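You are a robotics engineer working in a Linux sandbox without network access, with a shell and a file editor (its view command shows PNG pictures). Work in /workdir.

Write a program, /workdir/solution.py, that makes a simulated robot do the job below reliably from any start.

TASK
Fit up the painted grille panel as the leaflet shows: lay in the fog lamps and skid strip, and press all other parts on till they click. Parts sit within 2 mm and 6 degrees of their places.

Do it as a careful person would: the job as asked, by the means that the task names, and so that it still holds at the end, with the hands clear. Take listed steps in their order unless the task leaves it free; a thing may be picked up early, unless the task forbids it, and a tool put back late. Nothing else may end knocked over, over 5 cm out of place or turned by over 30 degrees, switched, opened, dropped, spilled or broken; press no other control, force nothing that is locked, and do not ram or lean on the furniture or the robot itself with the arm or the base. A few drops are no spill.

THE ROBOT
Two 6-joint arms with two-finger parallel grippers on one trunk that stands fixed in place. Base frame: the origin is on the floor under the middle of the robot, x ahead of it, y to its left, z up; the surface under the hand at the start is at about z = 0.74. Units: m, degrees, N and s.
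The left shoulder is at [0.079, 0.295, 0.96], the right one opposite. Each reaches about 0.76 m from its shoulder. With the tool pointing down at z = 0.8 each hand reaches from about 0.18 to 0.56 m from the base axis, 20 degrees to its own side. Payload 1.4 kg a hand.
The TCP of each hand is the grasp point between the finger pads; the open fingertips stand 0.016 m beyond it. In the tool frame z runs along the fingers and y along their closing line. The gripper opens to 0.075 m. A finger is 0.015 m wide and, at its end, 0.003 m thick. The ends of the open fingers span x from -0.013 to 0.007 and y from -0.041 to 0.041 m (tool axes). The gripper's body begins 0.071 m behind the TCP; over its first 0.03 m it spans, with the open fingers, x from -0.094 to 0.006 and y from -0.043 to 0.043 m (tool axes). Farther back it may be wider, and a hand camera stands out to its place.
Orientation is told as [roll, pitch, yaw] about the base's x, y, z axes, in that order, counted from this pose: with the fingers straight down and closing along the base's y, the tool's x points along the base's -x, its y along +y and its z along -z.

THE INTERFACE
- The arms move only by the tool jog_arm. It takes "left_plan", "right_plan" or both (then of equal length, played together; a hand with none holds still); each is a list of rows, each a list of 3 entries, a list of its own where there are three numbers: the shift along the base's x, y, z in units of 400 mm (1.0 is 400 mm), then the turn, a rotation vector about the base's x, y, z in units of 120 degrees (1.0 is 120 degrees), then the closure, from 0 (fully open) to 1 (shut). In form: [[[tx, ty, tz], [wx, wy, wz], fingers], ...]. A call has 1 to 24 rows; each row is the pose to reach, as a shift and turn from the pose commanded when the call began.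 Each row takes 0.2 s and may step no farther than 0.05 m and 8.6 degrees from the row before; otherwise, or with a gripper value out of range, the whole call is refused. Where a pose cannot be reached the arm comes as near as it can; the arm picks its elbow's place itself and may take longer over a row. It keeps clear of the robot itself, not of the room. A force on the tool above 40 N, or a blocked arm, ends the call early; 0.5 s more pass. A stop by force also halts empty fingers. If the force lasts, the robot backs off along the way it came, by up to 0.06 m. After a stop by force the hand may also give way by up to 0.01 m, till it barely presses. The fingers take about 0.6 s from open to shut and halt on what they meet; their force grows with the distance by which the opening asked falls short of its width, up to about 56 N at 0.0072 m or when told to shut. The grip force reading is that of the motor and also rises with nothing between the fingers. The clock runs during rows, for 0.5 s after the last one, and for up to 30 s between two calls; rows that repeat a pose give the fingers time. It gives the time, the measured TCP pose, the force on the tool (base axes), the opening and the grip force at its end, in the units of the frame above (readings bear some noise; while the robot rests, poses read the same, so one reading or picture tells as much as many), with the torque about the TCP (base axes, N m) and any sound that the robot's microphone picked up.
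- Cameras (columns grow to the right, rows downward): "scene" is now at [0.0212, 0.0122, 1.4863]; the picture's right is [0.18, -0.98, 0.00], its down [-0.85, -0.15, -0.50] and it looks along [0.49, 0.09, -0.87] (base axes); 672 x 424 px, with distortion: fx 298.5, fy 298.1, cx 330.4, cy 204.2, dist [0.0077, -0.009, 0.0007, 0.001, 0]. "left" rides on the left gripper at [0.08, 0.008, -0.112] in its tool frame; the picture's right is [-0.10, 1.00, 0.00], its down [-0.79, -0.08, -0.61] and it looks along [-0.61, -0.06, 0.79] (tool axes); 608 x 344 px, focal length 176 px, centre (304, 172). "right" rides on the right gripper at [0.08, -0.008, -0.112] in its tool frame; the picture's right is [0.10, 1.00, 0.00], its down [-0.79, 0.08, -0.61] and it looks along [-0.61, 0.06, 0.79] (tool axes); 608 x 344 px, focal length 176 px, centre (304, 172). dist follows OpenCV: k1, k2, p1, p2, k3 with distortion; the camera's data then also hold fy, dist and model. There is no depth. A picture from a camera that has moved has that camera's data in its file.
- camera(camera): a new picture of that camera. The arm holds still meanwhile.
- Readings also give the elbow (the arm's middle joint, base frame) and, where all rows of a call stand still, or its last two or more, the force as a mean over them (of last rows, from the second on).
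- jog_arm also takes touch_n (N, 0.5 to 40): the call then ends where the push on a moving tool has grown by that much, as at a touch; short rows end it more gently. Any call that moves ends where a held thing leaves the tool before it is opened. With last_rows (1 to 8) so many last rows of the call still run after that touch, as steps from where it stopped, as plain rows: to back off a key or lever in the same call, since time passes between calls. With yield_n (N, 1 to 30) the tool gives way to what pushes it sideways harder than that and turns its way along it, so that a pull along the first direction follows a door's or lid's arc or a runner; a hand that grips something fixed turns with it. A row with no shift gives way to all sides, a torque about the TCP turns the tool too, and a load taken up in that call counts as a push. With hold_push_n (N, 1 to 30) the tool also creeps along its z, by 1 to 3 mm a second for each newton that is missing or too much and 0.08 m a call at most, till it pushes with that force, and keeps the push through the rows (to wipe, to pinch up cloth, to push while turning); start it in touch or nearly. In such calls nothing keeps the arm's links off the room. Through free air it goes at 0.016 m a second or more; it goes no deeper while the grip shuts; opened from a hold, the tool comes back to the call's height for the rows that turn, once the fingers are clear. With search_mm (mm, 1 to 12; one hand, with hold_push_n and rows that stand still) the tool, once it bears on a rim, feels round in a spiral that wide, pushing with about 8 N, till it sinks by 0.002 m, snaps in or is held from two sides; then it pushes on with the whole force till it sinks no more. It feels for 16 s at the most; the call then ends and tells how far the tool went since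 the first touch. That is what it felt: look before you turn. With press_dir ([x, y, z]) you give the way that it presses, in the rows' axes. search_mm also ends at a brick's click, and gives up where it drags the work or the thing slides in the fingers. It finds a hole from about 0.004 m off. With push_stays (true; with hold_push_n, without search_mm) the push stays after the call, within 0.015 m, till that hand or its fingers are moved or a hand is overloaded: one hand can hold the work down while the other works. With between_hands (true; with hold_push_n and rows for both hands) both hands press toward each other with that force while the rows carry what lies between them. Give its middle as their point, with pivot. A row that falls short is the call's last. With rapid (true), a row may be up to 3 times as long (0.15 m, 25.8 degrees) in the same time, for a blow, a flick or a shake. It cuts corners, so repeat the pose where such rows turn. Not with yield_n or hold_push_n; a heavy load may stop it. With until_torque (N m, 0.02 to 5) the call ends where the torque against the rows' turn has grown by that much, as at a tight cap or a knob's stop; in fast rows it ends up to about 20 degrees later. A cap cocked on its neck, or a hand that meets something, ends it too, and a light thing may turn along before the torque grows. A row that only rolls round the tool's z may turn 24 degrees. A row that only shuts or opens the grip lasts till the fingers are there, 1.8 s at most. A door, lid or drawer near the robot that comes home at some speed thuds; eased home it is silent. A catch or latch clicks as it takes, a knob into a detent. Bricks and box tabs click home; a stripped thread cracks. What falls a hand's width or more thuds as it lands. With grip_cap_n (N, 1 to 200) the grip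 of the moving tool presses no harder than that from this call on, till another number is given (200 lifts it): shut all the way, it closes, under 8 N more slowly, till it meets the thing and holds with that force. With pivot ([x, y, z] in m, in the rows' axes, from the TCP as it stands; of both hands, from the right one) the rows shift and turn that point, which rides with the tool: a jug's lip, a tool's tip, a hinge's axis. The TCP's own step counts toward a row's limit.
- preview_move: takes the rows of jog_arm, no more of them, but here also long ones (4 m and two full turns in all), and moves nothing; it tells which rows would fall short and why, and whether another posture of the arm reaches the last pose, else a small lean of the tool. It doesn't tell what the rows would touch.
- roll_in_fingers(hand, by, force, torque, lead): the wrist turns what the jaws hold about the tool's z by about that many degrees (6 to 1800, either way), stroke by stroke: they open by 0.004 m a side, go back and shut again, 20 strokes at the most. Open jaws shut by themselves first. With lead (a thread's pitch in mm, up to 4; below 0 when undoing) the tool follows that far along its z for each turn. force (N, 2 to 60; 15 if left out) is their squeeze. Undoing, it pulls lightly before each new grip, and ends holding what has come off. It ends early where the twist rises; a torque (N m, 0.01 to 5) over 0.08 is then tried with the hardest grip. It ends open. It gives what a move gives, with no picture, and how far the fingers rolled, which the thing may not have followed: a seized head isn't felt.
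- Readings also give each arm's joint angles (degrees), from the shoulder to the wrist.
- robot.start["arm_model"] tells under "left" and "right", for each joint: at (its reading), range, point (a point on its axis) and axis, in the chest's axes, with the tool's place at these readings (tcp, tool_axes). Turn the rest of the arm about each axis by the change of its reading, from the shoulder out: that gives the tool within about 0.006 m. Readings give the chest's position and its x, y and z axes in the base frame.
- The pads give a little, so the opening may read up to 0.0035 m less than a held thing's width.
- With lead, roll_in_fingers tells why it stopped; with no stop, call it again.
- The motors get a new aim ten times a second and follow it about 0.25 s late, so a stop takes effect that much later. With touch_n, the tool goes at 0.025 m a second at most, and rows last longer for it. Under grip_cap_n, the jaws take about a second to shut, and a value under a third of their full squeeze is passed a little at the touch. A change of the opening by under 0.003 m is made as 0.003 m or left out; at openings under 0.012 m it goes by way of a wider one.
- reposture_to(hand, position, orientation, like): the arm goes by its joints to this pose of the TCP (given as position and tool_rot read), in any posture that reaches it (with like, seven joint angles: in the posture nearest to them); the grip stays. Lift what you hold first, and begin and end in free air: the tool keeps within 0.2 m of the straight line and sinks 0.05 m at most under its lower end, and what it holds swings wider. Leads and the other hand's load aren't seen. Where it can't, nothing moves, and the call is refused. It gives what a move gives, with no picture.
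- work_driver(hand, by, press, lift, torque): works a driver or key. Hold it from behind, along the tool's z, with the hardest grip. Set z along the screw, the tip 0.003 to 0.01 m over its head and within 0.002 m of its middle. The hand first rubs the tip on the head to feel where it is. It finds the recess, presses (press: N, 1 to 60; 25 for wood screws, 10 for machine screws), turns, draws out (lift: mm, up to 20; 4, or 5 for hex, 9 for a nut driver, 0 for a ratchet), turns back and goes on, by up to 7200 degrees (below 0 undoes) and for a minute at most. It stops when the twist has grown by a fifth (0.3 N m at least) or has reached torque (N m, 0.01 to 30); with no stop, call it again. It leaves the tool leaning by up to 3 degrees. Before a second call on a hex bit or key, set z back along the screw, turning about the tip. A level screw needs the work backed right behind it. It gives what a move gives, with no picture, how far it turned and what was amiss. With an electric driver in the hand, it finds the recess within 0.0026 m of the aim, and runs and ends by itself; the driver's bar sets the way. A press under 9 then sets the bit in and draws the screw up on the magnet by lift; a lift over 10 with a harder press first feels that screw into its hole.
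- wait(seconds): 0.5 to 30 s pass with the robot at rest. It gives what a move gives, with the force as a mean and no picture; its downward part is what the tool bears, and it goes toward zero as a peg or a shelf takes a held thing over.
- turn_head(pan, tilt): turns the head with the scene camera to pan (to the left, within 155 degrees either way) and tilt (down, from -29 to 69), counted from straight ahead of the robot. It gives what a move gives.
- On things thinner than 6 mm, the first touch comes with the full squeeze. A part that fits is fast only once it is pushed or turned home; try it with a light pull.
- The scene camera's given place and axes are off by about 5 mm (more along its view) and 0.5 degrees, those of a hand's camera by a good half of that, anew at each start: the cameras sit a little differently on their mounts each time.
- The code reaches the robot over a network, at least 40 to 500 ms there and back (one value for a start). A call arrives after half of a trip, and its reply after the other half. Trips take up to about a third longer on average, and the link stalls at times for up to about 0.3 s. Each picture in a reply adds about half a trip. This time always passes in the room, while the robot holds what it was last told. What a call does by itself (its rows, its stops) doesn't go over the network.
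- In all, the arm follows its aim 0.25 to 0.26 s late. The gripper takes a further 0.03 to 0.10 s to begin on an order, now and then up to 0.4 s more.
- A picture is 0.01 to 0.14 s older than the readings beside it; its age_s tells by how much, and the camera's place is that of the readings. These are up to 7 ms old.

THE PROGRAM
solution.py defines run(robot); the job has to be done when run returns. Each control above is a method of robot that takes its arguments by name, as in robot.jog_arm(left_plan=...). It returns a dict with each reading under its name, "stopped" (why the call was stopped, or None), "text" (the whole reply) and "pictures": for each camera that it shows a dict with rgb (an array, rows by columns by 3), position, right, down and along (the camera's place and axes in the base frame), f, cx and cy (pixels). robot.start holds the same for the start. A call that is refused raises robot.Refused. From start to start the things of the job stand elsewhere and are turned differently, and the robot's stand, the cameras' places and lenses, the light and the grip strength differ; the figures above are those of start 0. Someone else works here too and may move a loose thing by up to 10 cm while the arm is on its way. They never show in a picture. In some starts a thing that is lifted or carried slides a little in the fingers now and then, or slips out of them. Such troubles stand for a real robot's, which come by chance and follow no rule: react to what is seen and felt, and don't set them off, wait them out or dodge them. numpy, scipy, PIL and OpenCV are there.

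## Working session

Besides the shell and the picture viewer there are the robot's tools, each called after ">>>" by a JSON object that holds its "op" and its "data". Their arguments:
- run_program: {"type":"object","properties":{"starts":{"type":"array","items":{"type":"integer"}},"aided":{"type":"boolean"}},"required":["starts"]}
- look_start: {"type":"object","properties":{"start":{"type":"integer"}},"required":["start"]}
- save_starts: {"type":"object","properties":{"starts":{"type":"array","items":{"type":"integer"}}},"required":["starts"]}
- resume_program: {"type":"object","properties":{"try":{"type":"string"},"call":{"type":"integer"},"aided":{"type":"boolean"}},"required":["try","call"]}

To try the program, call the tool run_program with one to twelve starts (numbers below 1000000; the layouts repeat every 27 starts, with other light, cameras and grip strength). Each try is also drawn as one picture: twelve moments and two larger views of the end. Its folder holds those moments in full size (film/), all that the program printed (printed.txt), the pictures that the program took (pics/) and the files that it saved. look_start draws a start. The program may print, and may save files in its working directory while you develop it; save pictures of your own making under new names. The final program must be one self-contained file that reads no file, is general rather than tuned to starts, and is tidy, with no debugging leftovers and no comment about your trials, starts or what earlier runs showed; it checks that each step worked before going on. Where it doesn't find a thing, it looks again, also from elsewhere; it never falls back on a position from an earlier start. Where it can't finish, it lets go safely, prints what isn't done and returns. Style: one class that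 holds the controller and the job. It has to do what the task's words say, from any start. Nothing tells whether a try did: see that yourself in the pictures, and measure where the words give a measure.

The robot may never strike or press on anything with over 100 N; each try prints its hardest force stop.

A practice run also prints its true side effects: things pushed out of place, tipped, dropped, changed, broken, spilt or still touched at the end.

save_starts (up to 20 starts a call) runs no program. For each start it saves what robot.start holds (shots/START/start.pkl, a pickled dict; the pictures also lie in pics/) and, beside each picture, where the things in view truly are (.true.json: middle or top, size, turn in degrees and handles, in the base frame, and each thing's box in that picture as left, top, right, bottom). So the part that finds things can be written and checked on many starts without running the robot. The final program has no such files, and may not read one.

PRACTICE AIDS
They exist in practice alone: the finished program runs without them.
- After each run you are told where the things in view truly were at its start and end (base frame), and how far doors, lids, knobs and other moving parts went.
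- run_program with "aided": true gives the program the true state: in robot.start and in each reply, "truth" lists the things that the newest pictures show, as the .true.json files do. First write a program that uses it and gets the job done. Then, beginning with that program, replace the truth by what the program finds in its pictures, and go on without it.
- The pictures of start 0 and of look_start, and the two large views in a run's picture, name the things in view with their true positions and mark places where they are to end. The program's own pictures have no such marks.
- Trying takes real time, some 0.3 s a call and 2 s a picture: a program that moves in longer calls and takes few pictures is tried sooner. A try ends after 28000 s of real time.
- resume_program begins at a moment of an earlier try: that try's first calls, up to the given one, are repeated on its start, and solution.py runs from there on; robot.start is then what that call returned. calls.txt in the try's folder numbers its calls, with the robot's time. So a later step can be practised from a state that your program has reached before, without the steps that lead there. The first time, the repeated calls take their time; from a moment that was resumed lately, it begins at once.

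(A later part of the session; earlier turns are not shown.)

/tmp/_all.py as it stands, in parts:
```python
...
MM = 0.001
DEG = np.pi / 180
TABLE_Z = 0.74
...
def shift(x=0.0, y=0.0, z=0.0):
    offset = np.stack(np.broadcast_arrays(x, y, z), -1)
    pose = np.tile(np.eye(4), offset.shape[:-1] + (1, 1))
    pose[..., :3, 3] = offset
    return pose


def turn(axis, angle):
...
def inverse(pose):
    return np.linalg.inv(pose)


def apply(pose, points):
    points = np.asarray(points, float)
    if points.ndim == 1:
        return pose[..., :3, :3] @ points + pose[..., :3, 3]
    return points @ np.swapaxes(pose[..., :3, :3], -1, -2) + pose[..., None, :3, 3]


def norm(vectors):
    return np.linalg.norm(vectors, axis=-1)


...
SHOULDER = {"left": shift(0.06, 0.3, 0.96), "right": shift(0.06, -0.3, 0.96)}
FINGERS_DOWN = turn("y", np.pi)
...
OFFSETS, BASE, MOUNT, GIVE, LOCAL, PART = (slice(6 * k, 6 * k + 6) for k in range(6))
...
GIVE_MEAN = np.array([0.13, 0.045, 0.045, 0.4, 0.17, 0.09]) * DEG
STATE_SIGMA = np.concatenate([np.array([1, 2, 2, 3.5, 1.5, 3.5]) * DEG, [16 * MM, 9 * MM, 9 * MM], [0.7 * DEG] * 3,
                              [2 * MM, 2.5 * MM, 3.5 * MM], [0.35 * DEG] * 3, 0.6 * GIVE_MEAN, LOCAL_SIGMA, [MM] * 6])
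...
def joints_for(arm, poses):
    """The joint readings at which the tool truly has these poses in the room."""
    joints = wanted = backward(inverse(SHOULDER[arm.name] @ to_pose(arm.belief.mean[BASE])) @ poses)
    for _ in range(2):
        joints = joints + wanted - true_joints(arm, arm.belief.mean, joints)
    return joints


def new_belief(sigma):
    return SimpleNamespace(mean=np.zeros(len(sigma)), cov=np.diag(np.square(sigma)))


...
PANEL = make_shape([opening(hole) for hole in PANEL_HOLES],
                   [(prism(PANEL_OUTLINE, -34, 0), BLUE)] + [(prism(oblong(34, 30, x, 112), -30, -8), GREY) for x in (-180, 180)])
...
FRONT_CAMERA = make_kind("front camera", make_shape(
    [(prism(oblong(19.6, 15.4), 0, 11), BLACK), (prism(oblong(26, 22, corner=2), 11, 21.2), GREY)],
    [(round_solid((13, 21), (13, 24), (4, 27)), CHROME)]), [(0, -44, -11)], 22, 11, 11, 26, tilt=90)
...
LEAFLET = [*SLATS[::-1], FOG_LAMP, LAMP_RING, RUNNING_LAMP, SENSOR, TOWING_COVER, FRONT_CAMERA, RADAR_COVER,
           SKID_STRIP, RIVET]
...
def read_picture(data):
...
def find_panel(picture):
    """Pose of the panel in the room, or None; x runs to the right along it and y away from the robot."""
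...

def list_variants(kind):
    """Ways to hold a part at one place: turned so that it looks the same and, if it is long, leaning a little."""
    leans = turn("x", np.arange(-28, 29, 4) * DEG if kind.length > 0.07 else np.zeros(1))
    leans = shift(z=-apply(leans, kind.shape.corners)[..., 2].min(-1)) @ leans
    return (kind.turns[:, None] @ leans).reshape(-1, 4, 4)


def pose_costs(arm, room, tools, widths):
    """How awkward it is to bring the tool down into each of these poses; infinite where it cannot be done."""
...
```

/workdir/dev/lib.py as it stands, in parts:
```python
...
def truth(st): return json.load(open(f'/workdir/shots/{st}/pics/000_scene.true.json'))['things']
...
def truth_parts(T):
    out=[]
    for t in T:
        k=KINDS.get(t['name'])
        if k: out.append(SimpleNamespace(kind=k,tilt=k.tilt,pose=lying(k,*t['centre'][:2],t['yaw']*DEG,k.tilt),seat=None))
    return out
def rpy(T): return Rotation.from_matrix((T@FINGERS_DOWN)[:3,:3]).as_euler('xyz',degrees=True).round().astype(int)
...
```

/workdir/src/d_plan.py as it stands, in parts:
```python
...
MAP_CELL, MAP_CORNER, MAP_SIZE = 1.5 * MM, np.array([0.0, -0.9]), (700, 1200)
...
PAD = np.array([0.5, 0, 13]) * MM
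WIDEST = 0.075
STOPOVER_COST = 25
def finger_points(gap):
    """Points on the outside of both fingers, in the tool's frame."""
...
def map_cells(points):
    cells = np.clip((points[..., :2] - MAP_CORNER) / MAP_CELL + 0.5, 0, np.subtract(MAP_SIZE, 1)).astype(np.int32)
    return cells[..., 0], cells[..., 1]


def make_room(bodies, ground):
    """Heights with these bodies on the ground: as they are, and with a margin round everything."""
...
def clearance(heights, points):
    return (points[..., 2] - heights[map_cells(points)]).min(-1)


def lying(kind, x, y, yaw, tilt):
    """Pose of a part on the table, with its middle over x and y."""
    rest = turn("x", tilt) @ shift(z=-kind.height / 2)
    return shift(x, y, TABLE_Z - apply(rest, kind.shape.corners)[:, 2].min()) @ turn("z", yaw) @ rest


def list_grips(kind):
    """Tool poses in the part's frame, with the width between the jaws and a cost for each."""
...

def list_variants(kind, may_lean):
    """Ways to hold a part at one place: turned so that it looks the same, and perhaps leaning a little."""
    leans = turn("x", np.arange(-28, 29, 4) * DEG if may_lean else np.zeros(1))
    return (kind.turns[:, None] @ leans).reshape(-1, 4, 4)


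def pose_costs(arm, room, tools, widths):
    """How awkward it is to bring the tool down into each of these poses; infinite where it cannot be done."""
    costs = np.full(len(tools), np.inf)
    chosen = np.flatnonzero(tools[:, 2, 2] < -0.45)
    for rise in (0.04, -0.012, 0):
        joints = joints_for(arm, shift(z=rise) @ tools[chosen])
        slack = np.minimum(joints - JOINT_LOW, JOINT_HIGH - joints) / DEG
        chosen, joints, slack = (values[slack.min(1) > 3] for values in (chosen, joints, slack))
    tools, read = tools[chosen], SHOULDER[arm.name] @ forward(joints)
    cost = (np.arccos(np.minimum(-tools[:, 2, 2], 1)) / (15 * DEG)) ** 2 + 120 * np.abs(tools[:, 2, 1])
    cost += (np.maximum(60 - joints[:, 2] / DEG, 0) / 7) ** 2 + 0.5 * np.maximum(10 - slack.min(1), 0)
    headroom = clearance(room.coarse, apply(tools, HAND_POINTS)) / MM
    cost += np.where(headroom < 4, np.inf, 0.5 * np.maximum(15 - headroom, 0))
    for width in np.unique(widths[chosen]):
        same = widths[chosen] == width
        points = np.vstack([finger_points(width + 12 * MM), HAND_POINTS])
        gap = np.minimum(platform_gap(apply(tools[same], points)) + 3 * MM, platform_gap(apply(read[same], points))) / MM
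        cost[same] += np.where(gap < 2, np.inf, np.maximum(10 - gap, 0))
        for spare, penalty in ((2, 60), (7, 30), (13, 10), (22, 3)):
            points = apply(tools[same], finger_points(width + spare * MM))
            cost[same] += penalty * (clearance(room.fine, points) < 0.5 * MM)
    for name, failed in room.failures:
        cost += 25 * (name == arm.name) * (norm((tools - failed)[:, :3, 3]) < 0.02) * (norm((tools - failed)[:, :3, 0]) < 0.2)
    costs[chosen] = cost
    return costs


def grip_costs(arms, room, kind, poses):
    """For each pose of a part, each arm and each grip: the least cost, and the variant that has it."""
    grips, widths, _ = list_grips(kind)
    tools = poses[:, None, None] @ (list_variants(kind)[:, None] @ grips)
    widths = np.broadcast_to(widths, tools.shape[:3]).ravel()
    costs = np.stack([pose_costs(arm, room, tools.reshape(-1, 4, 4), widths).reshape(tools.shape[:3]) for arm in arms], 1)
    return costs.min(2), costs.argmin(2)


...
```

```bash
cd /workdir && python3 - <<'E'
s=open('src/d_plan.py').read()
a=s.index('def list_variants'); b=s.index('def pose_costs')
s=s[:a]+'''def list_variants(kind):
    """Ways to hold a part at one place: turned so that it looks the same and, if it is long, leaning a little."""
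    leans = turn("x", np.arange(-28, 29, 4) * DEG if kind.length > 0.07 else np.zeros(1))
    leans = shift(z=-apply(leans, kind.shape.corners)[..., 2].min(-1)) @ leans
    return (kind.turns[:, None] @ leans).reshape(-1, 4, 4)


'''+s[b:]
a=s.index('def grip_costs')
s=s[:a]+'''def grip_costs(arms, room, kind, grips, widths, poses):
    """For each pose of a part, each arm and each grip: the least cost, and the variant that has it."""
    tools = poses[:, None, None] @ (list_variants(kind)[:, None] @ grips)
    widths = np.broadcast_to(widths, tools.shape[:3]).ravel()
    costs = np.stack([pose_costs(arm, room, tools.reshape(-1, 4, 4), widths).reshape(tools.shape[:3]) for arm in arms], 1)
    return costs.min(2), costs.argmin(2)


def skew_grips(arms, room, part):
    """Grips that don't lie flat on a part. They only serve to fetch it from where no other grip reaches."""
    kind, random = part.kind, np.random.default_rng(len(room.failures))
    tools = turn("z", random.uniform(-1, 1, 30000)) @ turn("y", random.uniform(-1.1, 0.3, 30000))
    tools = tools @ turn("z", random.uniform(-3, 3, 30000)) @ FINGERS_DOWN @ shift(*-PAD)
    grips = inverse(part.pose) @ shift(*apply(part.pose, kind.shape.corners.mean(0))) @ tools
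    widths = np.ptp(grips[:, :3, 1] @ kind.shape.corners[::1 + len(kind.shape.corners) // 100].T, axis=1).round(3)
    tips = apply(part.pose @ grips, finger_points(0)[::9])[..., 2].min(1) - (widths / 2 + 7 * MM) * np.abs(tools[:, 2, 1])
    rise = np.maximum(apply(part.pose, kind.shape.corners)[:, 2].min() + MM - tips, 0)
    grips = inverse(part.pose) @ shift(z=rise) @ part.pose @ grips
    closing = np.abs(grips[:, :3, 1])
    skew = np.arccos(np.minimum(closing.max(1) if kind.length else norm(closing[:, :2]), 1))
    extra = 40 + (skew / (5 * DEG)) ** 2 + (rise / MM) ** 2 + np.where(widths > WIDEST - 8 * MM, np.inf, 0)
    costs = extra + np.min([pose_costs(arm, room, part.pose @ grips, widths) for arm in arms], 0)
    return [column[np.argsort(costs)[:10]] for column in (grips, widths, extra)]


def free_places(room, kind, tilt):
    """Some poses in which a part can be put down in between."""
    random = np.random.default_rng(len(room.failures))
    poses = lying(kind, random.uniform(0.23, 0.55, 3000), random.normal(0, 0.25, 3000), random.uniform(0, 7, 3000), tilt)
    cells = map_cells(apply(poses, 1.3 * kind.shape.points[::7]))
    return poses[((room.coarse[cells] < TABLE_Z + MM) & room.table[cells]).all(1)][:60]


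def plan_carry(arms, room, part, seat, direct=False):
    """The first carry of the easiest way to bring a part to a seat, by way of the table if that helps."""
    kind = part.kind
    grips, widths, extra = list_grips(kind)
    flat = len(grips)
    poses = np.array([part.pose, shift(z=(5 if kind.tilt else 3) * MM) @ seat])
    costs, variants = grip_costs(arms, room, kind, grips, widths, poses)
    onward = np.array([np.inf, 0])
    if not direct and (costs.sum(0) + extra).min() > min(STOPOVER_COST + (costs[1] + extra).min() + costs[0].min(), 80):
        if costs[0].min() > 50:
            grips, widths, extra = map(np.concatenate, zip((grips, widths, extra), skew_grips(arms, room, part)))
        poses = np.vstack([poses, free_places(room, kind, part.tilt)])
        costs, variants = grip_costs(arms, room, kind, grips, widths, poses)
        costs[1, :, flat:] = np.inf
        onward = np.append(onward, np.full(len(poses) - 2, np.inf))
        for _ in range(2):
            onward[2:] = STOPOVER_COST + (costs[2:] + extra + (costs + onward[:, None, None]).min(0)).min((1, 2))
    totals = costs[0] + extra + costs + onward[:, None, None]
    goal, hand, grip = np.unravel_index(totals.argmin(), totals.shape)
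    poses[1] = seat
    start, end = (poses[k] @ list_variants(kind)[variants[k, hand, grip]] for k in (0, goal))
    return SimpleNamespace(cost=totals.min(), reach=costs[0].min(), arm=arms[hand], part=part, grip=grips[grip],
                           width=widths[grip], flat=grip < flat, approach=inverse(part.pose) @ start @ grips[grip],
                           start=start, end=end, seat=seat if goal == 1 else None)
'''
open('src/d_plan.py','w').write(s)
E
cat > dev/plantest.py <<'E'
exec(open('/workdir/dev/lib.py').read())
def arms():
    A=[SimpleNamespace(name=n,belief=new_belief(STATE_SIGMA),play=0.) for n in SHOULDER]
    for a in A: a.belief.mean[GIVE]=GIVE_MEAN
    return A
def world(st):
    p=read_picture(start(st)['pictures']['scene']); P=find_panel(p); parts=truth_parts(truth(st))
    return P,parts
def room_for(P,parts,q):
    r=make_room([(PANEL,P)]+[(x.kind.shape,x.pose) for x in parts if x is not q],np.full(MAP_SIZE,TABLE_Z,np.float32)); r.failures=[]; r.table=np.ones(MAP_SIZE,bool); return r
if __name__=='__main__':
  A=arms()
  for st in map(int,sys.argv[1:]):
    P,parts=world(st)
    for kind in LEAFLET:
        for k,q in enumerate(sorted([x for x in parts if x.kind is kind],key=lambda x:-x.pose[1,3])):
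            t=time.time(); seat=P@kind.seats[k]; pl=plan_carry(A,room_for(P,parts,q),q,seat)
            if pl.cost>90 or not pl.flat: print(st,kind.name,q.pose[:2,3],'cost %.0f'%pl.cost,pl.arm.name,'flat' if pl.flat else 'SKEW','w%.0f'%(pl.width*1e3),rpy(q.pose@pl.approach),rpy(pl.end@pl.grip),'cl',pl.grip[:3,1],'seat' if pl.seat is not None else 'stop','%.1fs'%(time.time()-t),flush=True)
            q.pose=seat
E
export OMP_NUM_THREADS=1; (timeout 300 python3 dev/plantest.py 3 4 5 7 9 12 > /tmp/o0 2>&1 & timeout 300 python3 dev/plantest.py 11 17 18 21 22 23 25 > /tmp/o1 2>&1; wait); cat /tmp/o0 /tmp/o1
```

```text
3 fog lamp [0.71 0.08] cost 227 left SKEW w52 [ 31 -37 -71] [ 31 -37 -94] cl [ 0.74 -0.53  0.42] stop 2.8s
3 running lamp [0.65 0.29] cost 93 left flat w72 [  0 -32  -2] [   0    0 -156] cl [-1.  0.  0.] stop 4.4s
3 parking sensor [0.7 0. ] cost 361 left SKEW w27 [-41   5  77] [-41   5   5] cl [ 0.68 -0.35 -0.65] stop 2.5s
5 front camera [ 0.54 -0.27] cost 85 right SKEW w28 [  0   1 -63] [ 0  1 75] cl [ 0.07 -0.01 -1.  ] stop 1.1s
7 front camera [ 0.62 -0.06] cost 98 right SKEW w27 [  0 -30  11] [  0 -30 100] cl [ 0.04 -0.   -1.  ] stop 0.8s
9 lamp ring [0.77 0.37] cost 153 left SKEW w57 [  9 -53 -12] [   9  -53 -133] cl [ 0.04 -0.99  0.09] stop 2.3s
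9 radar cover [ 0.76 -0.22] cost 157 right SKEW w40 [ -2 -54  22] [ -2 -54  80] cl [-0.46  0.89 -0.02] stop 0.5s
11 front camera [ 0.69 -0.01] cost 290 right SKEW w31 [-30 -44  76] [-30 -44 -54] cl [ 0.92 -0.36 -0.17] stop 0.7s
17 front camera [ 0.65 -0.15] cost 104 right SKEW w28 [  0 -30  -9] [  0 -30  19] cl [-0.06  0.   -1.  ] stop 0.9s
21 front camera [ 0.64 -0.02] cost 140 right SKEW w29 [  7 -36  12] [  7 -36 -15] cl [-0.09  0.1   0.99] stop 0.9s
22 lamp ring [0.76 0.12] cost 537 left SKEW w57 [ 39 -48 -66] [  39  -48 -166] cl [-0.89 -0.15  0.43] stop 2.3s
23 front camera [ 0.7  -0.16] cost 179 right SKEW w29 [ -5 -45  37] [ -5 -45 -59] cl [ 0.55 -0.06 -0.83] stop 0.6s
25 front camera [ 0.6  -0.45] cost 90 right SKEW w28 [  0 -24 -21] [  0 -24 158] cl [ 0.11 -0.   -0.99] stop 0.9s
```

```bash
cd /workdir && cat > /tmp/a.py <<'E'
__name__='x'
exec(open('/workdir/dev/plantest.py').read())
A=arms(); P,parts=world(5); q=[x for x in parts if x.kind is FRONT_CAMERA][0]; r=room_for(P,parts,q)
g,w,e=list_grips(FRONT_CAMERA); c,v=grip_costs(A,r,FRONT_CAMERA,g,w,np.array([q.pose]))
for k in range(3): print(w[90*k],c[0,1,90*k:90*k+90].min())
T=q.pose@g[180]; print(rpy(T),T[:3,3],joints_for(A[1],T)/DEG,[clearance(r.fine,apply(T,finger_points(.027+s*MM)))*1e3 for s in (2,7,13,22)])
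E
python3 /tmp/a.py
```

```text
0.022 inf
0.026000000000000002 103.16000000000001
0.027 104.62841151224937
[  0   0 121] [ 0.53 -0.28  0.76] [  7.9   51.81  78.88  48.5   -0.17 113.1 ] [np.float64(-21.99998903274536), np.float64(-21.99998903274536), np.float64(-26.899989032745374), np.float64(-26.899989032745374)]
```

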